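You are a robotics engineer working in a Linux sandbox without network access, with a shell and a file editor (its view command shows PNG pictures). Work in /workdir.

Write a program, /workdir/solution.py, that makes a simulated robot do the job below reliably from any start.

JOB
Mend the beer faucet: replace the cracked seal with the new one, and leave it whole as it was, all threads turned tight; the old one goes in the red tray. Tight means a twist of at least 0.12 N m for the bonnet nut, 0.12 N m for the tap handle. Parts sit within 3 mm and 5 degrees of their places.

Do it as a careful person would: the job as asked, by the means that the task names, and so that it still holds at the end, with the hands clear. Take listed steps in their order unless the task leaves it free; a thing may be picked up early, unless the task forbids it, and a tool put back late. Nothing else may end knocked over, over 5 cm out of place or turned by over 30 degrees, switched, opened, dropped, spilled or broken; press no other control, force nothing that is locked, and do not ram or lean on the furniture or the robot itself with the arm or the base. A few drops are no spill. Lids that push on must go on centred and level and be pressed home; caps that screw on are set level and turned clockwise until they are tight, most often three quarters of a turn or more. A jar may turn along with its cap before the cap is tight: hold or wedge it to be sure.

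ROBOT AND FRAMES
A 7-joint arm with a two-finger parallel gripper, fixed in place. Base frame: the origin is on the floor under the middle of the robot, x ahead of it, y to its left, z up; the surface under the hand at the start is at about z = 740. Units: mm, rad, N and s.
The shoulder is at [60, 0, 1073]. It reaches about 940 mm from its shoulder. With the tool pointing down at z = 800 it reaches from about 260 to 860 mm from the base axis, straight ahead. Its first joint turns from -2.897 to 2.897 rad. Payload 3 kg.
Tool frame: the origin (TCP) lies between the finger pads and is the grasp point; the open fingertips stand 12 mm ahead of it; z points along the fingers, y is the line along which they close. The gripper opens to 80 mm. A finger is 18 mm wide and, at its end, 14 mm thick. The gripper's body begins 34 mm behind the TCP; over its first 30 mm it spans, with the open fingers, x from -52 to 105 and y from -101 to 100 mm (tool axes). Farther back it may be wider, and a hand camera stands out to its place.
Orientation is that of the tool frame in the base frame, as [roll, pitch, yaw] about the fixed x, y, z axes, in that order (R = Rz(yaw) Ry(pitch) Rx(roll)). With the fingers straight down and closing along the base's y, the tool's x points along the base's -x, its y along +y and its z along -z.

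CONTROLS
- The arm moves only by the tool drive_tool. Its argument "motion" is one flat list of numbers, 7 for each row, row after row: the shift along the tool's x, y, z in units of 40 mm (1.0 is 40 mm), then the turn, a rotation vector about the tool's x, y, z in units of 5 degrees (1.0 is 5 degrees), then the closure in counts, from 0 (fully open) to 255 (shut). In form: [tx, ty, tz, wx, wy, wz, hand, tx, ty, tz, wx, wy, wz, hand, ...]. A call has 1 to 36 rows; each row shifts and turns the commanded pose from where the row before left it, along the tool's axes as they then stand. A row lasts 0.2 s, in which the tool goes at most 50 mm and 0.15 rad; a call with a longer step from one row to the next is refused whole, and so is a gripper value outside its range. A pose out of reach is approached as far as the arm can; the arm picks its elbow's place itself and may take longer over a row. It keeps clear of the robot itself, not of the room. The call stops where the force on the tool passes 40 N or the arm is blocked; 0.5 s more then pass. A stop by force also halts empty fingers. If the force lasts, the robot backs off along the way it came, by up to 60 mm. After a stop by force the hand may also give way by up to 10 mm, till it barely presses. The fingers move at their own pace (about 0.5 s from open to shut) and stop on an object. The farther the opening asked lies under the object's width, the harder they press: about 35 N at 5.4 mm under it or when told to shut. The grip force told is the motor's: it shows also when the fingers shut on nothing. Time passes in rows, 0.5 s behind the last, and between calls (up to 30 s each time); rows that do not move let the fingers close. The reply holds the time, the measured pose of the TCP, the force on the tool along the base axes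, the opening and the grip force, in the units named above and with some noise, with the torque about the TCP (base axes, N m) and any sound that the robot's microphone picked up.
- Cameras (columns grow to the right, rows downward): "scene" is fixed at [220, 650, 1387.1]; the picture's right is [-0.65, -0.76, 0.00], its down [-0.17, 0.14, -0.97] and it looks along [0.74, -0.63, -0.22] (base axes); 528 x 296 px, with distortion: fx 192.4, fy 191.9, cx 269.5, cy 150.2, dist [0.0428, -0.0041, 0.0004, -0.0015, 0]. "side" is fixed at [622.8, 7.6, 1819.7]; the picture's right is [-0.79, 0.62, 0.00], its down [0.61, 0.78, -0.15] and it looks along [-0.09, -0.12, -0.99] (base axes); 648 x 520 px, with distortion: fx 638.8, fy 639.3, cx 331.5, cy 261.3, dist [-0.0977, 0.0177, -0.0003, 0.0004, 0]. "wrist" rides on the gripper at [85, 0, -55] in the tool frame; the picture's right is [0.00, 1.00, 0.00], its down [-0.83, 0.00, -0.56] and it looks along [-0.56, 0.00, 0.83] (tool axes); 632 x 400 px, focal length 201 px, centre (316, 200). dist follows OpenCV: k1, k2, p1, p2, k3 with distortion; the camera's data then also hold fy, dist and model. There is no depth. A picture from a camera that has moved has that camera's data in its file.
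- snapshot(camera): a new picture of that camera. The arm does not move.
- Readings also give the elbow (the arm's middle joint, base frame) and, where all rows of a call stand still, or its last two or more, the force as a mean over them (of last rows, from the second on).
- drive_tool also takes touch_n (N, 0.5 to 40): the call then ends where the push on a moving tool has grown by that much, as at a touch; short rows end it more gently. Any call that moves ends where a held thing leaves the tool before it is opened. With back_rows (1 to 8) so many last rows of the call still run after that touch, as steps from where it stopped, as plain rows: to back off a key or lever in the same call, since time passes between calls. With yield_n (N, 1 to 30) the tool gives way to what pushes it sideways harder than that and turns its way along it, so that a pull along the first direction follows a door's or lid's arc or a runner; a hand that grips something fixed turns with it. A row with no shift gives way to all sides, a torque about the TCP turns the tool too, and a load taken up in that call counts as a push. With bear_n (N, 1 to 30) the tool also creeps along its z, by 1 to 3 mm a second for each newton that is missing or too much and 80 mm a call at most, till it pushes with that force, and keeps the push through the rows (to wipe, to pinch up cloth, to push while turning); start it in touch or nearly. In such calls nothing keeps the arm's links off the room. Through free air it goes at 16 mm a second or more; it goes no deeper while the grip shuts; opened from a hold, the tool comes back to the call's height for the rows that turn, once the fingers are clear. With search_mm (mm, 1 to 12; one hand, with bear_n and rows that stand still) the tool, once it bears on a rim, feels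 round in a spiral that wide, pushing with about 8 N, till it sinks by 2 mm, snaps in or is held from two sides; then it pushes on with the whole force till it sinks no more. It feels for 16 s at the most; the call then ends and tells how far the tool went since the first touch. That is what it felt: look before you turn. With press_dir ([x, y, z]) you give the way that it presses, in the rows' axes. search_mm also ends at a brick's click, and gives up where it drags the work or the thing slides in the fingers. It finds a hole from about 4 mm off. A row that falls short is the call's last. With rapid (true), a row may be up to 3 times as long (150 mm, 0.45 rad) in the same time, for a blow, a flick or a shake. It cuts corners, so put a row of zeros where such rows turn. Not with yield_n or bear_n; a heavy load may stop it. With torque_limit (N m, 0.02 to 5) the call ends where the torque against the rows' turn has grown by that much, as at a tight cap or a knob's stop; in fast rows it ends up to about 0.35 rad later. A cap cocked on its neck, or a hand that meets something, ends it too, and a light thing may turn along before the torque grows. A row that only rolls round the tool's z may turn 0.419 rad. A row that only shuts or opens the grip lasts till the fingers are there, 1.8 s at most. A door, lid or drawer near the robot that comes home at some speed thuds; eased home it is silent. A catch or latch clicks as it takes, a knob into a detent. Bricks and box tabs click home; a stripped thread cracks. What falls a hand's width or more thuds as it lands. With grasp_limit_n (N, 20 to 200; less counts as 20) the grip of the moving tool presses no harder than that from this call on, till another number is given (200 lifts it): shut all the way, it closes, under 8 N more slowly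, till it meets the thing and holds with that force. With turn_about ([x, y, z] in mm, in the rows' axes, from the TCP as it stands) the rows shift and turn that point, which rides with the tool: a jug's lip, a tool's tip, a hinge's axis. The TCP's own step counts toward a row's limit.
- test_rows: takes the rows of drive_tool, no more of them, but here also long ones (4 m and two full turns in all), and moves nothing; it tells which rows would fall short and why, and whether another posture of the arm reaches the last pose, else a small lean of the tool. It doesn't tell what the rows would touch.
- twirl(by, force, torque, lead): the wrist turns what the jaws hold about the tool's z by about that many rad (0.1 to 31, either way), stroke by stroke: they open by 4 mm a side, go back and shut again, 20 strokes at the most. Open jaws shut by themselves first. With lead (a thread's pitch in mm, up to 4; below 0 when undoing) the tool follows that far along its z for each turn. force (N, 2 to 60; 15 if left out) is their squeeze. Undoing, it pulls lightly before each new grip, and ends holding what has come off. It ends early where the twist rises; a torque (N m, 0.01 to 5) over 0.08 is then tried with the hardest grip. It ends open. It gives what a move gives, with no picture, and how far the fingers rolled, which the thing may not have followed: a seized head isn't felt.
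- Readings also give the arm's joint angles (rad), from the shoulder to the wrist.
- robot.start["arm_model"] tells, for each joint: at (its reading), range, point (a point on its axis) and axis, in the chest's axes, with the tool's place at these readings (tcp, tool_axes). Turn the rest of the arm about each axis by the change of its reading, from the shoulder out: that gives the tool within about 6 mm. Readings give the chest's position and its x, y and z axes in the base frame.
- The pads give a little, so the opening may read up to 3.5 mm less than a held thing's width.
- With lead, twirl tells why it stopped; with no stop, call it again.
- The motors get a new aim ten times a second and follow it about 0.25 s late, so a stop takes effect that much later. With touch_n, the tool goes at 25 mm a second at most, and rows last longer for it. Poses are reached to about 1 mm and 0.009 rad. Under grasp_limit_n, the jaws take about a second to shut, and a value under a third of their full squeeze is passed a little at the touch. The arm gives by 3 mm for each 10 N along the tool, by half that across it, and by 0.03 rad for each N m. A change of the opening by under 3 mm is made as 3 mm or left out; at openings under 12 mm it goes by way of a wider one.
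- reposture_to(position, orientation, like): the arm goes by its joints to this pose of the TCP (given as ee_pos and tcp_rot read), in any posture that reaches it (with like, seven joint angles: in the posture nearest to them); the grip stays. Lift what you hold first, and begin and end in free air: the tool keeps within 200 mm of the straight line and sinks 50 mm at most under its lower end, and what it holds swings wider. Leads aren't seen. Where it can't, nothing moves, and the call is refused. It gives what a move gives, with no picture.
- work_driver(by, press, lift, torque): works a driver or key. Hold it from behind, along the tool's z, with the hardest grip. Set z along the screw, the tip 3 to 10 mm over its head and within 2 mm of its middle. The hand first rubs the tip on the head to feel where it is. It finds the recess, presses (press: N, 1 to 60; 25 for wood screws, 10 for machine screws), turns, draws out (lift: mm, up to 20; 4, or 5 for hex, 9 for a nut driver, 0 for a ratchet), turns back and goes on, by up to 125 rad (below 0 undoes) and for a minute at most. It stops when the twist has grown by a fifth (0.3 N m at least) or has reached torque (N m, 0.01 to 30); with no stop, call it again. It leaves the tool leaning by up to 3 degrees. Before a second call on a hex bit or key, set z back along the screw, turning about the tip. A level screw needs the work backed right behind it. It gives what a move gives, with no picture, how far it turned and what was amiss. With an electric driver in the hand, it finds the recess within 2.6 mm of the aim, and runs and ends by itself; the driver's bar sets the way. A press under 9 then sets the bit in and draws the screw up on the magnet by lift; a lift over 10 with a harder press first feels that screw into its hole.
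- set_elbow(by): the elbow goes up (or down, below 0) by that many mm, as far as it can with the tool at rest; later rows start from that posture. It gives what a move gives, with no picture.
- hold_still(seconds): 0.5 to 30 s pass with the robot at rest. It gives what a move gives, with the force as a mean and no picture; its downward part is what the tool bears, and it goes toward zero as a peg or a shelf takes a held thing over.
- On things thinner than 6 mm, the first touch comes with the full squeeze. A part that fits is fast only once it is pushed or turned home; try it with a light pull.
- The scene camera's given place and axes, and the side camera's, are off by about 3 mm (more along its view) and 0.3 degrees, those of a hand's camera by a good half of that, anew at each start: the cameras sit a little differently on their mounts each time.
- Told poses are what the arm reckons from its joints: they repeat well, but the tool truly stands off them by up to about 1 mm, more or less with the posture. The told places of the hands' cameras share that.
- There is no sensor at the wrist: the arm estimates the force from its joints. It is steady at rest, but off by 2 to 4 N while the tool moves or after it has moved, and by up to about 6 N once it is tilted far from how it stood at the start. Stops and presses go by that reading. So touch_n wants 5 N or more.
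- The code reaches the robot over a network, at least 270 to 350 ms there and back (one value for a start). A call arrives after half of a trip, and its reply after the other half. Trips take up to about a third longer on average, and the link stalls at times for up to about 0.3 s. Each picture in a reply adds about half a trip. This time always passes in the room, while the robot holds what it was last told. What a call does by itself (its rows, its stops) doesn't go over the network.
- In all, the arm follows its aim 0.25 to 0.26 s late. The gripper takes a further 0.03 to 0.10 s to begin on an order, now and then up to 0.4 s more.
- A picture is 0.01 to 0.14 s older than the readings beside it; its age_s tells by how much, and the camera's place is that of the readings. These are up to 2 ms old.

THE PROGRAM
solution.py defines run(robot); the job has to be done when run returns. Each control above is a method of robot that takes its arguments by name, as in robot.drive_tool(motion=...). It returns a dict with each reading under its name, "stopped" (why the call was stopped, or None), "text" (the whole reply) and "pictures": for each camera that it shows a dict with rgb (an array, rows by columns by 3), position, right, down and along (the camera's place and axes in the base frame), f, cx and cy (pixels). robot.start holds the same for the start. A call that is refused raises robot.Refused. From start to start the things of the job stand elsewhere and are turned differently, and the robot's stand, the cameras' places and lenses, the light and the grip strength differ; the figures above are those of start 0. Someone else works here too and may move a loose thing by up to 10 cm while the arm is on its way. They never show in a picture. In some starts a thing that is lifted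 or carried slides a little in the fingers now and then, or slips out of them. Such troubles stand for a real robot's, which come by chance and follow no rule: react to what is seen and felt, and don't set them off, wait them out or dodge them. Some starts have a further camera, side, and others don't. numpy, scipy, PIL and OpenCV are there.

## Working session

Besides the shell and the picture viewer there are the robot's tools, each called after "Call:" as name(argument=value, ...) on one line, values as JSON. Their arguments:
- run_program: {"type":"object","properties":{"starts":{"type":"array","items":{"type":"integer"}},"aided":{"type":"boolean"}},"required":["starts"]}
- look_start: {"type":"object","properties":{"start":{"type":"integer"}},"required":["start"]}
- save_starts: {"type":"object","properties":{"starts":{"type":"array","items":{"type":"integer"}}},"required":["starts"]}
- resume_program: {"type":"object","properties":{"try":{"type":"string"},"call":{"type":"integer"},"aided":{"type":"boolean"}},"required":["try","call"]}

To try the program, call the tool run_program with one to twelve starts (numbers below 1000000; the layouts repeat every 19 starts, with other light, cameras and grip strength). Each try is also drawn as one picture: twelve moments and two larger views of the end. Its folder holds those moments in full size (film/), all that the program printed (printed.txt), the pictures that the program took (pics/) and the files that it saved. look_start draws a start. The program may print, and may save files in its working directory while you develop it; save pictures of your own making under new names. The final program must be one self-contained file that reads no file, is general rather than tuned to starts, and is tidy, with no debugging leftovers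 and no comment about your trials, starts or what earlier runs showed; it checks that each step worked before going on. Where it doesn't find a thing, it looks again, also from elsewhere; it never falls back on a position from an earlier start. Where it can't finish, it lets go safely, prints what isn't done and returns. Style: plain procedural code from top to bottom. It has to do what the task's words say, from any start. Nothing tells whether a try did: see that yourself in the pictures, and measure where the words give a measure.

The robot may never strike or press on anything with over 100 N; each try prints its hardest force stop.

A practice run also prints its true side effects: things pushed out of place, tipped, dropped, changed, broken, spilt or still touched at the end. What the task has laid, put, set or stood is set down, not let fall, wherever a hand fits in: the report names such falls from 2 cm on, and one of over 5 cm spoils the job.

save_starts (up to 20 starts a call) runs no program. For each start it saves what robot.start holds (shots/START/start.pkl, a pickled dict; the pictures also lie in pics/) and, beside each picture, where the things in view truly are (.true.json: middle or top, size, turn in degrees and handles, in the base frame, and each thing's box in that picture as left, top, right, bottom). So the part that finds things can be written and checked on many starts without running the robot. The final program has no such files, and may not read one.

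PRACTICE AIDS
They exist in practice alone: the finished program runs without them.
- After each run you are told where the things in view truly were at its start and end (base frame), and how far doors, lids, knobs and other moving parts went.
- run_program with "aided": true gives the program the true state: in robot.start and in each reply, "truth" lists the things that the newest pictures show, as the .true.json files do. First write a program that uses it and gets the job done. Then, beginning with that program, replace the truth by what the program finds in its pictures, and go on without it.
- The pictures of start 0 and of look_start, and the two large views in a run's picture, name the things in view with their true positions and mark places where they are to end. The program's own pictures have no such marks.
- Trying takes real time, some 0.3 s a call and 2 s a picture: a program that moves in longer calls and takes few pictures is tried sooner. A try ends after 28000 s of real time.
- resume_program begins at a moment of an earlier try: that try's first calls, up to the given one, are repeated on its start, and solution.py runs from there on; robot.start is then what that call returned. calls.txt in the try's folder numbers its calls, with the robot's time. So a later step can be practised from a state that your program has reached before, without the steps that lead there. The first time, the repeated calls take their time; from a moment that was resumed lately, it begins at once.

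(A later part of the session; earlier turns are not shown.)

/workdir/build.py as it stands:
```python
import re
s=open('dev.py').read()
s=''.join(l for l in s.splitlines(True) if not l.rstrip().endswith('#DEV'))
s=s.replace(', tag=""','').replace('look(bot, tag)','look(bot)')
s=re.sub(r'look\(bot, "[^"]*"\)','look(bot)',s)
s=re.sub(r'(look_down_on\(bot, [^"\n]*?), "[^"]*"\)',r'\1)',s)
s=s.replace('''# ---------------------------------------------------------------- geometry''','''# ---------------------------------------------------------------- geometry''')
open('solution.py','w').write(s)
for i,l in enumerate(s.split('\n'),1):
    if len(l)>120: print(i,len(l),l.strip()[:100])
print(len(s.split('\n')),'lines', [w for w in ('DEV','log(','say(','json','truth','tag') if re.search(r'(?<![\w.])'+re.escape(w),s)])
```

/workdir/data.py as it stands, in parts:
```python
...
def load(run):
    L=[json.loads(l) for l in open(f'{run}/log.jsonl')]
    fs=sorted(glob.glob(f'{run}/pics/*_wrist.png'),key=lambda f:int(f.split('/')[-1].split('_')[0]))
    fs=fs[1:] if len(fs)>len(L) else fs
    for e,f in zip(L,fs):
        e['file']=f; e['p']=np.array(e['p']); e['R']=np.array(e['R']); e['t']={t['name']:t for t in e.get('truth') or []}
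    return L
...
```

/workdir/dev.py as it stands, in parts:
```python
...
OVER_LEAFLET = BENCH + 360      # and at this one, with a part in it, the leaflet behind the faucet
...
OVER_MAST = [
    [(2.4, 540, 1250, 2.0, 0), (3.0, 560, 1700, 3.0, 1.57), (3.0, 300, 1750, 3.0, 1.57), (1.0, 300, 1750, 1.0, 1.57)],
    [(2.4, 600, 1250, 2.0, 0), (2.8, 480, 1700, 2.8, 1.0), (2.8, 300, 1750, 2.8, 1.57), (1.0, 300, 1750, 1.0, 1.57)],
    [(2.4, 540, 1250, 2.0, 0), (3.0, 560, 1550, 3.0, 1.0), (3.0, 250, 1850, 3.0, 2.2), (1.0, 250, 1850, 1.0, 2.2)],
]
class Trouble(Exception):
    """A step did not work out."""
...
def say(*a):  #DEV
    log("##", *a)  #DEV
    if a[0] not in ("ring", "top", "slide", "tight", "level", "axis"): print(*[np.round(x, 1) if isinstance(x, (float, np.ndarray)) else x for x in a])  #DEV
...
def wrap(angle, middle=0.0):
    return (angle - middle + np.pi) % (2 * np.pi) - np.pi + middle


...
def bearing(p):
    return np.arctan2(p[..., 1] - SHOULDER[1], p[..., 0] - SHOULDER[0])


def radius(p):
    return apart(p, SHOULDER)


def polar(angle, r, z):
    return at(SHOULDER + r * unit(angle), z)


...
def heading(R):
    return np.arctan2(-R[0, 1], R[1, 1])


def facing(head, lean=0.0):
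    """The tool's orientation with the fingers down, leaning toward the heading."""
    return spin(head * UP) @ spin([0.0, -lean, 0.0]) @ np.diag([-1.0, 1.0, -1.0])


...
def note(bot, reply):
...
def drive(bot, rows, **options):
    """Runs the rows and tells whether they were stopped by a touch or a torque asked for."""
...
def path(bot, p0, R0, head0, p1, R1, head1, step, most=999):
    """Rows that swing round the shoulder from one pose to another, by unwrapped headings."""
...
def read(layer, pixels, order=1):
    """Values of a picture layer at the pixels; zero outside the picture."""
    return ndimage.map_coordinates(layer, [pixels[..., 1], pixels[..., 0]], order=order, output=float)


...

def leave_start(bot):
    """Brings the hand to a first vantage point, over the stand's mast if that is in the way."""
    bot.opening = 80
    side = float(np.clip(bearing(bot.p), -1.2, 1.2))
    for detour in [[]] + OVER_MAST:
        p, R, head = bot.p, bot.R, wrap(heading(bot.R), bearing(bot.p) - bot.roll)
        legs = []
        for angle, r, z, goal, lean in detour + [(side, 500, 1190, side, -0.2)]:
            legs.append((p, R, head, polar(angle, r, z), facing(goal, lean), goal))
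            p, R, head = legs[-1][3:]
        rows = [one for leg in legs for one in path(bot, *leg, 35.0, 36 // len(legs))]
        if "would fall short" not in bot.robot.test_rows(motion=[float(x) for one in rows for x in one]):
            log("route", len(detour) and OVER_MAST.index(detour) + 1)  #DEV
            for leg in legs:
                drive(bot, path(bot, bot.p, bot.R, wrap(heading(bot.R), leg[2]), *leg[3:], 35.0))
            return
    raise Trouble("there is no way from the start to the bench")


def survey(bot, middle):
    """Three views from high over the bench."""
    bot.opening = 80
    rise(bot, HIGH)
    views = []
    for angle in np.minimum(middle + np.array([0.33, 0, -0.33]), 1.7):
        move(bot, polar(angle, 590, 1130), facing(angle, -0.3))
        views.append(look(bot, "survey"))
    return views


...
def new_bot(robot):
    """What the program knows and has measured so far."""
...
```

Call:
run_program(starts=[527,112,409,3,1907,1964,1903,1941,1906,1952,1948,1971], aided=true)

```text
start 527: the program ran to its end; ended at 4 s after 10 calls; force stops 0; side effects: none; picture: runs/069_start527/film.png
truly, at the start (base frame, mm): new seal middle [190.0, 659.0, 744.0], turned 115.0 degrees; bonnet nut middle [315.0, 682.0, 857.0], turned -45.0 degrees; tap handle middle [315.0, 682.0, 923.0], turned -45.0 degrees; faucet scrap top [445.0, 495.0, 744.0], turned -45.0 degrees
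truly, at the end (base frame, mm): new seal middle [190.0, 659.0, 744.0], turned 115.0 degrees; bonnet nut middle [315.0, 682.0, 857.0], turned -45.0 degrees; tap handle middle [315.0, 682.0, 923.0], turned -45.0 degrees; faucet scrap top [445.0, 495.0, 744.0], turned -45.0 degrees
[1.311, -0.468, 0.417, 2.101, 0.185, 1.475, 1.67] [7.8, -64.0, 1389.0] [  1.84 425.61] [ -54.2  410.  1225.9]
direct:1-5/10 down1130:OK under1130:OK wide1130:OK down1080:OK under1080:OK wide1080:OK over0:1-35/35 over1:1-34/34 over2:1-35/35

start 112: the program ran to its end; ended at 4 s after 10 calls; force stops 0; side effects: none; picture: runs/069_start112/film.png
truly, at the start (base frame, mm): new seal middle [38.0, 649.0, 750.0], turned 151.0 degrees; bonnet nut middle [279.0, 647.0, 857.0], turned -45.0 degrees; tap handle middle [279.0, 647.0, 923.0], turned -45.0 degrees; faucet scrap top [410.0, 460.0, 744.0], turned -45.0 degrees
truly, at the end (base frame, mm): new seal middle [38.0, 649.0, 750.0], turned 151.0 degrees; bonnet nut middle [279.0, 647.0, 857.0], turned -45.0 degrees; tap handle middle [279.0, 647.0, 923.0], turned -45.0 degrees; faucet scrap top [410.0, 460.0, 744.0], turned -45.0 degrees
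[0.764, -0.761, 0.871, 1.969, 0.562, 1.698, 1.555] [-112.9, -79.0, 1338.7] [  2.07 436.33] [-150.5  382.2 1250. ]
direct:3-13/13 down1130:7-17/17 under1130:7-18/18 wide1130:14-25/25 down1080:8-19/19 under1080:8-21/21 wide1080:15-27/27 over0:OK over1:OK over2:OK

start 409: the program ran to its end; ended at 4 s after 10 calls; force stops 0; side effects: none; picture: runs/069_start409/film.png
truly, at the start (base frame, mm): new seal middle [-9.0, 809.0, 750.0], turned -24.0 degrees; bonnet nut middle [173.0, 682.0, 857.0], turned -45.0 degrees; tap handle middle [173.0, 682.0, 923.0], turned -45.0 degrees; faucet scrap top [304.0, 495.0, 744.0], turned -45.0 degrees
truly, at the end (base frame, mm): new seal middle [-9.0, 809.0, 750.0], turned -24.0 degrees; bonnet nut middle [173.0, 682.0, 857.0], turned -45.0 degrees; tap handle middle [173.0, 682.0, 923.0], turned -45.0 degrees; faucet scrap top [304.0, 495.0, 744.0], turned -45.0 degrees
[1.262, -0.539, 0.778, 2.25, 0.384, 1.314, 1.862] [-28.8, -88.8, 1374.0] [  2.19 442.6 ] [-196.5  360.7 1144. ]
direct:5-15/15 down1130:5-16/16 under1130:5-15/15 wide1130:11-22/22 down1080:6-17/17 under1080:6-18/18 wide1080:13-24/24 over0:OK over1:OK over2:OK

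start 3: the program ran to its end; ended at 3 s after 10 calls; force stops 0; side effects: none; picture: runs/069_start3/film.png
truly, at the start (base frame, mm): new seal middle [48.0, 604.0, 744.0], turned -143.0 degrees; bonnet nut middle [173.0, 612.0, 857.0], turned -45.0 degrees; tap handle middle [173.0, 612.0, 923.0], turned -45.0 degrees; faucet scrap top [304.0, 424.0, 744.0], turned -45.0 degrees
truly, at the end (base frame, mm): new seal middle [48.0, 604.0, 744.0], turned -143.0 degrees; bonnet nut middle [173.0, 612.0, 857.0], turned -45.0 degrees; tap handle middle [173.0, 612.0, 923.0], turned -45.0 degrees; faucet scrap top [304.0, 424.0, 744.0], turned -45.0 degrees
[1.244, -0.55, 0.778, 2.227, 0.386, 1.344, 1.852] [-32.1, -89.9, 1373.0] [  2.18 441.9 ] [-194.3  361.4 1153.8]
direct:5-15/15 down1130:6-16/16 under1130:6-15/15 wide1130:11-22/22 down1080:7-18/18 under1080:7-19/19 wide1080:14-25/25 over0:OK over1:OK over2:OK

start 1907: the program ran to its end; ended at 3 s after 10 calls; force stops 0; side effects: none; picture: runs/069_start1907/film.png
truly, at the start (base frame, mm): new seal middle [132.0, 800.0, 750.0], turned -111.0 degrees; bonnet nut middle [244.0, 682.0, 857.0], turned -45.0 degrees; tap handle middle [244.0, 682.0, 923.0], turned -45.0 degrees; faucet scrap top [375.0, 495.0, 744.0], turned -45.0 degrees
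truly, at the end (base frame, mm): new seal middle [132.0, 800.0, 750.0], turned -111.0 degrees; bonnet nut middle [244.0, 682.0, 857.0], turned -45.0 degrees; tap handle middle [244.0, 682.0, 923.0], turned -45.0 degrees; faucet scrap top [375.0, 495.0, 744.0], turned -45.0 degrees
[0.937, -0.668, 0.817, 1.986, 0.469, 1.641, 1.669] [-77.9, -87.1, 1356.0] [  2.11 434.07] [-161.5  373.3 1250. ]
direct:4-14/14 down1130:7-18/18 under1130:7-18/18 wide1130:14-25/25 down1080:8-19/19 under1080:9-21/21 wide1080:15-27/27 over0:OK over1:OK over2:OK

start 1964: the program ran to its end; ended at 3 s after 10 calls; force stops 0; side effects: none; picture: runs/069_start1964/film.png
truly, at the start (base frame, mm): new seal middle [132.0, 800.0, 750.0], turned -111.0 degrees; bonnet nut middle [244.0, 682.0, 857.0], turned -45.0 degrees; tap handle middle [244.0, 682.0, 923.0], turned -45.0 degrees; faucet scrap top [375.0, 495.0, 744.0], turned -45.0 degrees
truly, at the end (base frame, mm): new seal middle [132.0, 800.0, 750.0], turned -111.0 degrees; bonnet nut middle [244.0, 682.0, 857.0], turned -45.0 degrees; tap handle middle [244.0, 682.0, 923.0], turned -45.0 degrees; faucet scrap top [375.0, 495.0, 744.0], turned -45.0 degrees
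[0.841, -0.836, 0.897, 2.211, 0.62, 1.543, 1.52] [-120.9, -105.9, 1323.0] [  2.08 422.42] [-144.9  369.4 1172.1]
direct:3-13/13 down1130:5-15/15 under1130:5-16/16 wide1130:12-23/23 down1080:6-17/17 under1080:6-19/19 wide1080:13-25/25 over0:OK over1:OK over2:OK

start 1903: the program ran to its end; ended at 4 s after 10 calls; force stops 0; side effects: none; picture: runs/069_start1903/film.png
truly, at the start (base frame, mm): new seal middle [48.0, 604.0, 744.0], turned -143.0 degrees; bonnet nut middle [173.0, 612.0, 857.0], turned -45.0 degrees; tap handle middle [173.0, 612.0, 923.0], turned -45.0 degrees; faucet scrap top [304.0, 424.0, 744.0], turned -45.0 degrees
truly, at the end (base frame, mm): new seal middle [48.0, 604.0, 744.0], turned -143.0 degrees; bonnet nut middle [173.0, 612.0, 857.0], turned -45.0 degrees; tap handle middle [173.0, 612.0, 923.0], turned -45.0 degrees; faucet scrap top [304.0, 424.0, 744.0], turned -45.0 degrees
[0.913, -0.716, 0.777, 2.026, 0.48, 1.658, 1.597] [-85.1, -93.0, 1349.8] [  2.06 418.12] [-135.5  369.6 1249.5]
direct:3-13/13 down1130:7-17/17 under1130:7-18/18 wide1130:13-25/25 down1080:8-18/18 under1080:8-21/21 wide1080:15-27/27 over0:OK over1:OK over2:30-30/35

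start 1941: the program ran to its end; ended at 4 s after 10 calls; force stops 0; side effects: none; picture: runs/069_start1941/film.png
truly, at the start (base frame, mm): new seal middle [47.0, 604.0, 744.0], turned -143.0 degrees; bonnet nut middle [173.0, 612.0, 857.0], turned -45.0 degrees; tap handle middle [173.0, 612.0, 923.0], turned -45.0 degrees; faucet scrap top [304.0, 424.0, 744.0], turned -45.0 degrees
truly, at the end (base frame, mm): new seal middle [47.0, 604.0, 744.0], turned -143.0 degrees; bonnet nut middle [173.0, 612.0, 857.0], turned -45.0 degrees; tap handle middle [173.0, 612.0, 923.0], turned -45.0 degrees; faucet scrap top [304.0, 424.0, 744.0], turned -45.0 degrees
[1.396, -0.145, 0.543, 1.874, 0.075, 1.391, 1.918] [22.1, 30.8, 1396.0] [  1.98 524.1 ] [-148.6  480.8 1202.1]
direct:OK down1130:OK under1130:OK wide1130:OK down1080:OK under1080:OK wide1080:OK over0:3-35/35 over1:3-34/34 over2:3-35/35

start 1906: the program ran to its end; ended at 3 s after 10 calls; force stops 0; side effects: none; picture: runs/069_start1906/film.png
truly, at the start (base frame, mm): new seal middle [113.0, 636.0, 744.0], turned -68.0 degrees; bonnet nut middle [315.0, 682.0, 857.0], turned -45.0 degrees; tap handle middle [315.0, 682.0, 923.0], turned -45.0 degrees; faucet scrap top [445.0, 495.0, 744.0], turned -45.0 degrees
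truly, at the end (base frame, mm): new seal middle [113.0, 636.0, 744.0], turned -68.0 degrees; bonnet nut middle [315.0, 682.0, 857.0], turned -45.0 degrees; tap handle middle [315.0, 682.0, 923.0], turned -45.0 degrees; faucet scrap top [445.0, 495.0, 744.0], turned -45.0 degrees
[1.422, -0.262, 0.443, 1.874, 0.112, 1.504, 1.845] [23.9, -4.1, 1398.2] [  1.94 484.53] [-114.8  451.9 1246.8]
direct:OK down1130:OK under1130:OK wide1130:OK down1080:OK under1080:OK wide1080:OK over0:3-35/35 over1:3-34/34 over2:3-35/35

start 1952: the program ran to its end; ended at 4 s after 10 calls; force stops 0; side effects: none; picture: runs/069_start1952/film.png
truly, at the start (base frame, mm): new seal middle [190.0, 659.0, 744.0], turned 115.0 degrees; bonnet nut middle [315.0, 682.0, 857.0], turned -45.0 degrees; tap handle middle [315.0, 682.0, 923.0], turned -45.0 degrees; faucet scrap top [445.0, 495.0, 744.0], turned -45.0 degrees
truly, at the end (base frame, mm): new seal middle [190.0, 659.0, 744.0], turned 115.0 degrees; bonnet nut middle [315.0, 682.0, 857.0], turned -45.0 degrees; tap handle middle [315.0, 682.0, 923.0], turned -45.0 degrees; faucet scrap top [445.0, 495.0, 744.0], turned -45.0 degrees
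[1.691, -0.525, 0.176, 2.218, 0.089, 1.443, 1.834] [56.0, -89.9, 1387.2] [  1.92 395.44] [ -75.5  371.5 1213. ]
direct:OK down1130:OK under1130:OK wide1130:OK down1080:OK under1080:OK wide1080:OK over0:3-33/35 over1:3-32/34 over2:3-34/35

start 1948: the program ran to its end; ended at 3 s after 10 calls; force stops 0; side effects: none; picture: runs/069_start1948/film.png
truly, at the start (base frame, mm): new seal middle [-9.0, 809.0, 750.0], turned -24.0 degrees; bonnet nut middle [173.0, 682.0, 857.0], turned -45.0 degrees; tap handle middle [173.0, 682.0, 923.0], turned -45.0 degrees; faucet scrap top [304.0, 495.0, 744.0], turned -45.0 degrees
truly, at the end (base frame, mm): new seal middle [-9.0, 809.0, 750.0], turned -24.0 degrees; bonnet nut middle [173.0, 682.0, 857.0], turned -45.0 degrees; tap handle middle [173.0, 682.0, 923.0], turned -45.0 degrees; faucet scrap top [304.0, 495.0, 744.0], turned -45.0 degrees
[1.344, -0.377, 0.436, 2.04, 0.159, 1.445, 1.733] [15.9, -38.0, 1394.0] [  1.87 453.84] [ -75.3  433.2 1221.2]
direct:OK down1130:OK under1130:OK wide1130:OK down1080:OK under1080:OK wide1080:OK over0:4-35/35 over1:4-34/34 over2:4-35/35

start 1971: the program ran to its end; ended at 4 s after 10 calls; force stops 0; side effects: none; picture: runs/069_start1971/film.png
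truly, at the start (base frame, mm): new seal middle [190.0, 659.0, 744.0], turned 115.0 degrees; bonnet nut middle [315.0, 682.0, 857.0], turned -45.0 degrees; tap handle middle [315.0, 682.0, 923.0], turned -45.0 degrees; faucet scrap top [445.0, 495.0, 744.0], turned -45.0 degrees
truly, at the end (base frame, mm): new seal middle [190.0, 659.0, 744.0], turned 115.0 degrees; bonnet nut middle [315.0, 682.0, 857.0], turned -45.0 degrees; tap handle middle [315.0, 682.0, 923.0], turned -45.0 degrees; faucet scrap top [445.0, 495.0, 744.0], turned -45.0 degrees
[0.778, -0.482, 0.71, 1.962, 0.309, 1.555, 1.426] [-43.1, -26.0, 1382.1] [  1.7  450.92] [7.0000e-01 4.4700e+02 1.2488e+03]
direct:OK down1130:OK under1130:OK wide1130:OK down1080:OK under1080:OK wide1080:OK over0:5-35/35 over1:5-34/34 over2:5-35/35
```

```bash
cd /workdir && python3 - <<'E'
s=open('dev.py').read()
old=s[s.index('def leave_start(bot):'):s.index('def survey(bot, middle):')]
new='''def leave_start(bot):
    """Brings the hand to a first vantage point, with a dip or over the stand's mast if that is in the way."""
    bot.opening = 80
    side = float(np.clip(bearing(bot.p), -1.2, 1.2))
    start = (bot.p, bot.R, wrap(heading(bot.R), bearing(bot.p) - bot.roll))
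    dip = [(bearing(bot.p), radius(bot.p), OVER_LEAFLET, start[2], 0)]
    for detour in [[], dip] + OVER_MAST + [dip + way for way in OVER_MAST]:
        poses = [start] + [(polar(angle, r, z), facing(head, lean), head)
                           for angle, r, z, head, lean in detour + [(side, 500, 1190, side, -0.2)]]
        legs = list(zip(poses, poses[1:]))
        rows = [one for begin, end in legs for one in path(bot, *begin, *end, 35.0, 36 // len(legs))]
        if "would fall short" not in bot.robot.test_rows(motion=[float(x) for one in rows for x in one]):
            if detour: say("route", len(detour), detour[-1])  #DEV
            for begin, end in legs:
                drive(bot, path(bot, bot.p, bot.R, wrap(heading(bot.R), begin[2]), *end, 35.0))
            return
    raise Trouble("there is no way from the start to the bench")


'''
open('dev.py','w').write(s.replace(old,new))
E
python3 - <<'E'
print([s for s in range(2000,2200) if s%19 in (3,6,7,10,14,17,2)][:60])
E
```

```text
[2001, 2002, 2005, 2009, 2012, 2016, 2017, 2020, 2021, 2024, 2028, 2031, 2035, 2036, 2039, 2040, 2043, 2047, 2050, 2054, 2055, 2058, 2059, 2062, 2066, 2069, 2073, 2074, 2077, 2078, 2081, 2085, 2088, 2092, 2093, 2096, 2097, 2100, 2104, 2107, 2111, 2112, 2115, 2116, 2119, 2123, 2126, 2130, 2131, 2134, 2135, 2138, 2142, 2145, 2149, 2150, 2153, 2154, 2157, 2161]
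```

Call:
save_starts(starts=[2001,2002,2005,2009,2012,2016,2017,2020,2021,2024,2028,2031,2035,2036,2039,2040,2043,2047,2050,2054])

```text
shots/2001: start.pkl, pics/000_scene.true.json, pics/000_wrist.true.json, pics/000_side.true.json
shots/2002: start.pkl, pics/000_scene.true.json, pics/000_wrist.true.json, pics/000_side.true.json
shots/2005: start.pkl, pics/000_scene.true.json, pics/000_wrist.true.json, pics/000_side.true.json
shots/2009: start.pkl, pics/000_scene.true.json, pics/000_wrist.true.json, pics/000_side.true.json
shots/2012: start.pkl, pics/000_scene.true.json, pics/000_wrist.true.json, pics/000_side.true.json
shots/2016: start.pkl, pics/000_scene.true.json, pics/000_wrist.true.json, pics/000_side.true.json
shots/2017: start.pkl, pics/000_scene.true.json, pics/000_wrist.true.json, pics/000_side.true.json
shots/2020: start.pkl, pics/000_scene.true.json, pics/000_wrist.true.json, pics/000_side.true.json
shots/2021: start.pkl, pics/000_scene.true.json, pics/000_wrist.true.json, pics/000_side.true.json
shots/2024: start.pkl, pics/000_scene.true.json, pics/000_wrist.true.json, pics/000_side.true.json
shots/2028: start.pkl, pics/000_scene.true.json, pics/000_wrist.true.json, pics/000_side.true.json
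shots/2031: start.pkl, pics/000_scene.true.json, pics/000_wrist.true.json, pics/000_side.true.json
shots/2035: start.pkl, pics/000_scene.true.json, pics/000_wrist.true.json, pics/000_side.true.json
shots/2036: start.pkl, pics/000_scene.true.json, pics/000_wrist.true.json, pics/000_side.true.json
shots/2039: start.pkl, pics/000_scene.true.json, pics/000_wrist.true.json, pics/000_side.true.json
shots/2040: start.pkl, pics/000_scene.true.json, pics/000_wrist.true.json, pics/000_side.true.json
shots/2043: start.pkl, pics/000_scene.true.json, pics/000_wrist.true.json, pics/000_side.true.json
shots/2047: start.pkl, pics/000_scene.true.json, pics/000_wrist.true.json, pics/000_side.true.json
shots/2050: start.pkl, pics/000_scene.true.json, pics/000_wrist.true.json, pics/000_side.true.json
shots/2054: start.pkl, pics/000_scene.true.json, pics/000_wrist.true.json, pics/000_side.true.json
```

Call:
save_starts(starts=[2055,2058,2059,2062,2066,2069,2073,2074,2077,2078,2081,2085,2088,2092,2093,2096,2097,2100,2104,2107])

```text
shots/2055: start.pkl, pics/000_scene.true.json, pics/000_wrist.true.json, pics/000_side.true.json
shots/2058: start.pkl, pics/000_scene.true.json, pics/000_wrist.true.json, pics/000_side.true.json
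shots/2059: start.pkl, pics/000_scene.true.json, pics/000_wrist.true.json, pics/000_side.true.json
shots/2062: start.pkl, pics/000_scene.true.json, pics/000_wrist.true.json, pics/000_side.true.json
shots/2066: start.pkl, pics/000_scene.true.json, pics/000_wrist.true.json, pics/000_side.true.json
shots/2069: start.pkl, pics/000_scene.true.json, pics/000_wrist.true.json, pics/000_side.true.json
shots/2073: start.pkl, pics/000_scene.true.json, pics/000_wrist.true.json, pics/000_side.true.json
shots/2074: start.pkl, pics/000_scene.true.json, pics/000_wrist.true.json, pics/000_side.true.json
shots/2077: start.pkl, pics/000_scene.true.json, pics/000_wrist.true.json, pics/000_side.true.json
shots/2078: start.pkl, pics/000_scene.true.json, pics/000_wrist.true.json, pics/000_side.true.json
shots/2081: start.pkl, pics/000_scene.true.json, pics/000_wrist.true.json, pics/000_side.true.json
shots/2085: start.pkl, pics/000_scene.true.json, pics/000_wrist.true.json, pics/000_side.true.json
shots/2088: start.pkl, pics/000_scene.true.json, pics/000_wrist.true.json, pics/000_side.true.json
shots/2092: start.pkl, pics/000_scene.true.json, pics/000_wrist.true.json, pics/000_side.true.json
shots/2093: start.pkl, pics/000_scene.true.json, pics/000_wrist.true.json, pics/000_side.true.json
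shots/2096: start.pkl, pics/000_scene.true.json, pics/000_wrist.true.json, pics/000_side.true.json
shots/2097: start.pkl, pics/000_scene.true.json, pics/000_wrist.true.json, pics/000_side.true.json
shots/2100: start.pkl, pics/000_scene.true.json, pics/000_wrist.true.json, pics/000_side.true.json
shots/2104: start.pkl, pics/000_scene.true.json, pics/000_wrist.true.json, pics/000_side.true.json
shots/2107: start.pkl, pics/000_scene.true.json, pics/000_wrist.true.json, pics/000_side.true.json
```

```bash
cd /workdir && python3 - <<'E'
import pickle,glob,numpy as np
L=[]
for f in glob.glob('shots/2???/start.pkl'):
    s=pickle.load(open(f,'rb'))
    p=np.array(s['ee_pos']);b=np.arctan2(p[1],p[0]-60)
    n=int(f.split('/')[1])
    L.append((b,n,n%19,np.round(p),np.round(s['elbow'])))
L.sort(key=lambda x:x[0])
for l in L:
    if l[0]>1.6: print(round(l[0],2),*l[1:])
print(len(L))
E
```

```text
1.61 2074 3 [  44.  394. 1174.] [  -8.  -84. 1381.]
1.62 2092 2 [  38.  476. 1246.] [  -6.    2. 1393.]
1.69 2096 6 [  12.  409. 1250.] [ -63.  -57. 1370.]
1.71 2059 7 [   4.  411. 1203.] [-1.000e+00 -6.900e+01  1.386e+03]
1.71 2078 7 [  -7.  485. 1157.] [  -8.    6. 1392.]
1.73 2031 17 [ -16.  485. 1145.] [  -6.    6. 1393.]
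1.79 2066 14 [ -40.  444. 1168.] [  14.  -33. 1395.]
1.82 2039 6 [ -64.  479. 1208.] [ -30.   -0. 1387.]
1.84 2088 17 [ -69.  462. 1162.] [  21.  -10. 1397.]
1.98 2012 17 [-140.  465. 1156.] [  26.   15. 1397.]
1.98 2024 10 [-143.  463. 1247.] [  26.   18. 1397.]
1.99 2069 17 [-146.  463. 1183.] [  27.   14. 1398.]
2.05 2043 10 [-140.  386. 1249.] [-123.  -74. 1333.]
40
```

```bash
cd /workdir && cat > solution_probe.py <<'E'
def run(robot):
    bot = new_bot(robot); note(bot, robot.start)
    leave_start(bot)
    print("left", bot.p, round(bot.roll, 2))
E
cat dev.py solution_probe.py > solution.py; rm -f trace.txt log.jsonl
```

```text
(no output)
```

Call:
run_program(starts=[527,2096,2059,2066,2039,2024,2069,2043,2012,2088,2074,1964], aided=true)

```text
start 527: the program ran to its end; ended at 5 s after 4 calls; force stops 0; side effects: none; picture: runs/072_start527/film.png
truly, at the start (base frame, mm): new seal middle [190.0, 659.0, 744.0], turned 115.0 degrees; bonnet nut middle [315.0, 682.0, 857.0], turned -45.0 degrees; tap handle middle [315.0, 682.0, 923.0], turned -45.0 degrees; faucet scrap top [445.0, 495.0, 744.0], turned -45.0 degrees
truly, at the end (base frame, mm): new seal middle [190.0, 659.0, 744.0], turned 115.0 degrees; bonnet nut middle [315.0, 682.0, 857.0], turned -45.0 degrees; tap handle middle [315.0, 682.0, 923.0], turned -45.0 degrees; faucet scrap top [445.0, 495.0, 744.0], turned -45.0 degrees
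route 1 (np.float64(1.842447490939634), np.float64(425.6073777556024), 1100.0, np.float64(-0.0005926535897933238), 0)
left [ 241.4  465.6 1190.4] -0.01

start 2096: the program ran to its end; ended at 3 s after 2 calls; force stops 0; side effects: none; picture: runs/072_start2096/film.png
truly, at the start (base frame, mm): new seal middle [113.0, 636.0, 744.0], turned -68.0 degrees; bonnet nut middle [315.0, 682.0, 857.0], turned -45.0 degrees; tap handle middle [315.0, 682.0, 923.0], turned -45.0 degrees; faucet scrap top [445.0, 495.0, 744.0], turned -45.0 degrees
truly, at the end (base frame, mm): new seal middle [113.0, 636.0, 744.0], turned -68.0 degrees; bonnet nut middle [315.0, 682.0, 857.0], turned -45.0 degrees; tap handle middle [315.0, 682.0, 923.0], turned -45.0 degrees; faucet scrap top [445.0, 495.0, 744.0], turned -45.0 degrees
left [ 241.2  465.5 1190.1] -0.02

start 2059: the program ran to its end; ended at 3 s after 2 calls; force stops 0; side effects: none; picture: runs/072_start2059/film.png
truly, at the start (base frame, mm): new seal middle [132.0, 800.0, 750.0], turned -111.0 degrees; bonnet nut middle [244.0, 682.0, 857.0], turned -45.0 degrees; tap handle middle [244.0, 682.0, 923.0], turned -45.0 degrees; faucet scrap top [375.0, 495.0, 744.0], turned -45.0 degrees
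truly, at the end (base frame, mm): new seal middle [132.0, 800.0, 750.0], turned -111.0 degrees; bonnet nut middle [244.0, 682.0, 857.0], turned -45.0 degrees; tap handle middle [244.0, 682.0, 923.0], turned -45.0 degrees; faucet scrap top [375.0, 495.0, 744.0], turned -45.0 degrees
left [ 241.5  466.5 1190.4] -0.01

start 2066: the program ran to its end; ended at 3 s after 2 calls; force stops 0; side effects: none; picture: runs/072_start2066/film.png
truly, at the start (base frame, mm): new seal middle [190.0, 659.0, 744.0], turned 115.0 degrees; bonnet nut middle [315.0, 682.0, 857.0], turned -45.0 degrees; tap handle middle [315.0, 682.0, 923.0], turned -45.0 degrees; faucet scrap top [445.0, 495.0, 744.0], turned -45.0 degrees
truly, at the end (base frame, mm): new seal middle [190.0, 659.0, 744.0], turned 115.0 degrees; bonnet nut middle [315.0, 682.0, 857.0], turned -45.0 degrees; tap handle middle [315.0, 682.0, 923.0], turned -45.0 degrees; faucet scrap top [445.0, 495.0, 744.0], turned -45.0 degrees
left [ 241.7  465.8 1189.6] -0.01

start 2039: the program ran to its end; ended at 3 s after 2 calls; force stops 0; side effects: none; picture: runs/072_start2039/film.png
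truly, at the start (base frame, mm): new seal middle [113.0, 636.0, 744.0], turned -68.0 degrees; bonnet nut middle [315.0, 682.0, 857.0], turned -45.0 degrees; tap handle middle [315.0, 682.0, 923.0], turned -45.0 degrees; faucet scrap top [445.0, 495.0, 744.0], turned -45.0 degrees
truly, at the end (base frame, mm): new seal middle [113.0, 636.0, 744.0], turned -68.0 degrees; bonnet nut middle [315.0, 682.0, 857.0], turned -45.0 degrees; tap handle middle [315.0, 682.0, 923.0], turned -45.0 degrees; faucet scrap top [445.0, 495.0, 744.0], turned -45.0 degrees
left [ 241.4  465.4 1190.4] -0.03

start 2024: the program ran to its end; ended at 4 s after 2 calls; force stops 0; side effects: none; picture: runs/072_start2024/film.png
truly, at the start (base frame, mm): new seal middle [-9.0, 809.0, 750.0], turned -24.0 degrees; bonnet nut middle [173.0, 682.0, 857.0], turned -45.0 degrees; tap handle middle [173.0, 682.0, 923.0], turned -45.0 degrees; faucet scrap top [304.0, 495.0, 744.0], turned -45.0 degrees
truly, at the end (base frame, mm): new seal middle [-9.0, 809.0, 750.0], turned -24.0 degrees; bonnet nut middle [173.0, 682.0, 857.0], turned -45.0 degrees; tap handle middle [173.0, 682.0, 923.0], turned -45.0 degrees; faucet scrap top [304.0, 495.0, 744.0], turned -45.0 degrees; red tray middle [304.0, 495.0, 752.0], turned -45.0 degrees
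left [ 242.1  465.7 1190.7] -0.01

start 2069: the program ran to its end; ended at 4 s after 2 calls; force stops 0; side effects: none; picture: runs/072_start2069/film.png
truly, at the start (base frame, mm): new seal middle [38.0, 649.0, 750.0], turned 151.0 degrees; bonnet nut middle [279.0, 647.0, 857.0], turned -45.0 degrees; tap handle middle [279.0, 647.0, 923.0], turned -45.0 degrees; faucet scrap top [410.0, 460.0, 744.0], turned -45.0 degrees
truly, at the end (base frame, mm): new seal middle [38.0, 649.0, 750.0], turned 151.0 degrees; bonnet nut middle [279.0, 647.0, 857.0], turned -45.0 degrees; tap handle middle [279.0, 647.0, 923.0], turned -45.0 degrees; faucet scrap top [410.0, 460.0, 744.0], turned -45.0 degrees
left [ 241.3  465.6 1189.7] -0.01

start 2043: the program ran to its end; ended at 21 s after 8 calls; force stops 0; side effects: none; picture: runs/072_start2043/film.png
truly, at the start (base frame, mm): new seal middle [-9.0, 809.0, 750.0], turned -24.0 degrees; bonnet nut middle [173.0, 682.0, 857.0], turned -45.0 degrees; tap handle middle [173.0, 682.0, 923.0], turned -45.0 degrees; faucet scrap top [304.0, 495.0, 744.0], turned -45.0 degrees
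truly, at the end (base frame, mm): new seal middle [-9.0, 809.0, 750.0], turned -24.0 degrees; bonnet nut middle [173.0, 682.0, 857.0], turned -45.0 degrees; tap handle middle [173.0, 682.0, 923.0], turned -45.0 degrees; faucet scrap top [304.0, 495.0, 744.0], turned -45.0 degrees; red tray middle [304.0, 495.0, 752.0], turned -45.0 degrees
route 4 (1.0, 300, 1750, 1.0, 1.57)
left [ 240.   466.9 1190.2] -0.02

start 2012: the program ran to its end; ended at 4 s after 2 calls; force stops 0; side effects: none; picture: runs/072_start2012/film.png
truly, at the start (base frame, mm): new seal middle [38.0, 649.0, 750.0], turned 151.0 degrees; bonnet nut middle [279.0, 647.0, 857.0], turned -45.0 degrees; tap handle middle [279.0, 647.0, 923.0], turned -45.0 degrees; faucet scrap top [410.0, 460.0, 744.0], turned -45.0 degrees
truly, at the end (base frame, mm): new seal middle [38.0, 649.0, 750.0], turned 151.0 degrees; bonnet nut middle [279.0, 647.0, 857.0], turned -45.0 degrees; tap handle middle [279.0, 647.0, 923.0], turned -45.0 degrees; faucet scrap top [410.0, 460.0, 744.0], turned -45.0 degrees
left [ 241.9  465.6 1190.6] -0.01

start 2088: the program ran to its end; ended at 3 s after 2 calls; force stops 0; side effects: none; picture: runs/072_start2088/film.png
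truly, at the start (base frame, mm): new seal middle [38.0, 649.0, 750.0], turned 151.0 degrees; bonnet nut middle [279.0, 647.0, 857.0], turned -45.0 degrees; tap handle middle [279.0, 647.0, 923.0], turned -45.0 degrees; faucet scrap top [410.0, 460.0, 744.0], turned -45.0 degrees
truly, at the end (base frame, mm): new seal middle [38.0, 649.0, 750.0], turned 151.0 degrees; bonnet nut middle [279.0, 647.0, 857.0], turned -45.0 degrees; tap handle middle [279.0, 647.0, 923.0], turned -45.0 degrees; faucet scrap top [410.0, 460.0, 744.0], turned -45.0 degrees
left [ 242.1  465.8 1189.9] -0.01

start 2074: the program ran to its end; ended at 3 s after 2 calls; force stops 0; side effects: none; picture: runs/072_start2074/film.png
truly, at the start (base frame, mm): new seal middle [47.0, 604.0, 744.0], turned -143.0 degrees; bonnet nut middle [173.0, 612.0, 857.0], turned -45.0 degrees; tap handle middle [173.0, 612.0, 923.0], turned -45.0 degrees; faucet scrap top [304.0, 424.0, 744.0], turned -45.0 degrees
truly, at the end (base frame, mm): new seal middle [47.0, 604.0, 744.0], turned -143.0 degrees; bonnet nut middle [173.0, 612.0, 857.0], turned -45.0 degrees; tap handle middle [173.0, 612.0, 923.0], turned -45.0 degrees; faucet scrap top [304.0, 424.0, 744.0], turned -45.0 degrees; beer faucet middle [191.0, 594.0, 819.0], turned -45.0 degrees; red tray middle [304.0, 424.0, 752.0], turned -45.0 degrees
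left [ 241.3  465.3 1189.2] -0.0

start 1964: the program ran to its end; ended at 21 s after 8 calls; force stops 0; side effects: none; picture: runs/072_start1964/film.png
truly, at the start (base frame, mm): new seal middle [132.0, 800.0, 750.0], turned -111.0 degrees; bonnet nut middle [244.0, 682.0, 857.0], turned -45.0 degrees; tap handle middle [244.0, 682.0, 923.0], turned -45.0 degrees; faucet scrap top [375.0, 495.0, 744.0], turned -45.0 degrees
truly, at the end (base frame, mm): new seal middle [132.0, 800.0, 750.0], turned -111.0 degrees; bonnet nut middle [244.0, 682.0, 857.0], turned -45.0 degrees; tap handle middle [244.0, 682.0, 923.0], turned -45.0 degrees; faucet scrap top [375.0, 495.0, 744.0], turned -45.0 degrees
route 4 (1.0, 300, 1750, 1.0, 1.57)
left [ 240.9  468.5 1190.3] -0.03
```

```bash
cd /workdir && cp dev.py dev_v9.py && python3 build.py && cp solution.py cand_v9.py && python3 -m pyflakes solution.py 2>&1 | head; grep -n "DEV\|log(\|say(\|open(" solution.py | head; diff cand_v8.py cand_v9.py; rm -f trace.txt log.jsonl
```

```text
1205 lines []
python3.13: No module named pyflakes
404:    patch = np.log(read(view.rgb.mean(2), project(view, points)) + 30)
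780:        return "upturned" if np.abs(np.diff(np.log(face + 30), 2)).mean() > 0.12 else "upright", foot, None
913:def move_into_open(bot, part, place, way):
944:        move_into_open(bot, part, place, way)
494c494
<     """Brings the hand to a first vantage point, over the stand's mast if that is in the way."""
---
>     """Brings the hand to a first vantage point, with a dip or over the stand's mast if that is in the way."""
497,503c497,503
<     for detour in [[]] + OVER_MAST:
<         p, R, head = bot.p, bot.R, wrap(heading(bot.R), bearing(bot.p) - bot.roll)
<         legs = []
<         for angle, r, z, goal, lean in detour + [(side, 500, 1190, side, -0.2)]:
<             legs.append((p, R, head, polar(angle, r, z), facing(goal, lean), goal))
<             p, R, head = legs[-1][3:]
<         rows = [one for leg in legs for one in path(bot, *leg, 35.0, 36 // len(legs))]
---
>     start = (bot.p, bot.R, wrap(heading(bot.R), bearing(bot.p) - bot.roll))
>     dip = [(bearing(bot.p), radius(bot.p), OVER_LEAFLET, start[2], 0)]
>     for detour in [[], dip] + OVER_MAST + [dip + way for way in OVER_MAST]:
>         poses = [start] + [(polar(angle, r, z), facing(head, lean), head)
>                            for angle, r, z, head, lean in detour + [(side, 500, 1190, side, -0.2)]]
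>         legs = list(zip(poses, poses[1:]))
>         rows = [one for begin, end in legs for one in path(bot, *begin, *end, 35.0, 36 // len(legs))]
505,506c505,506
<             for leg in legs:
<                 drive(bot, path(bot, bot.p, bot.R, wrap(heading(bot.R), leg[2]), *leg[3:], 35.0))
---
>             for begin, end in legs:
>                 drive(bot, path(bot, bot.p, bot.R, wrap(heading(bot.R), begin[2]), *end, 35.0))
980,981c980,981
< def shift_axis(bot, point, share=1.0):
<     """Moves the faucet's reckoned place toward a point, along the line in which the fingers close."""
---
> def shift_axis(bot, point, slack=0.0):
>     """Brings the faucet's reckoned place within the slack of a point, along the line in which the fingers close."""
983c983,984
<     bot.axis = bot.axis + share * line * ((point - bot.axis) @ line)
---
>     offset = (point - bot.axis) @ line
>     bot.axis = bot.axis + line * (offset - np.clip(offset, -slack, slack))
1039c1040
<         shift_axis(bot, bot.p, 0.5)     # the closing fingers draw the hand to where the part is
---
>         shift_axis(bot, bot.p, 1.0)     # the closing fingers draw the hand to where the part is
```

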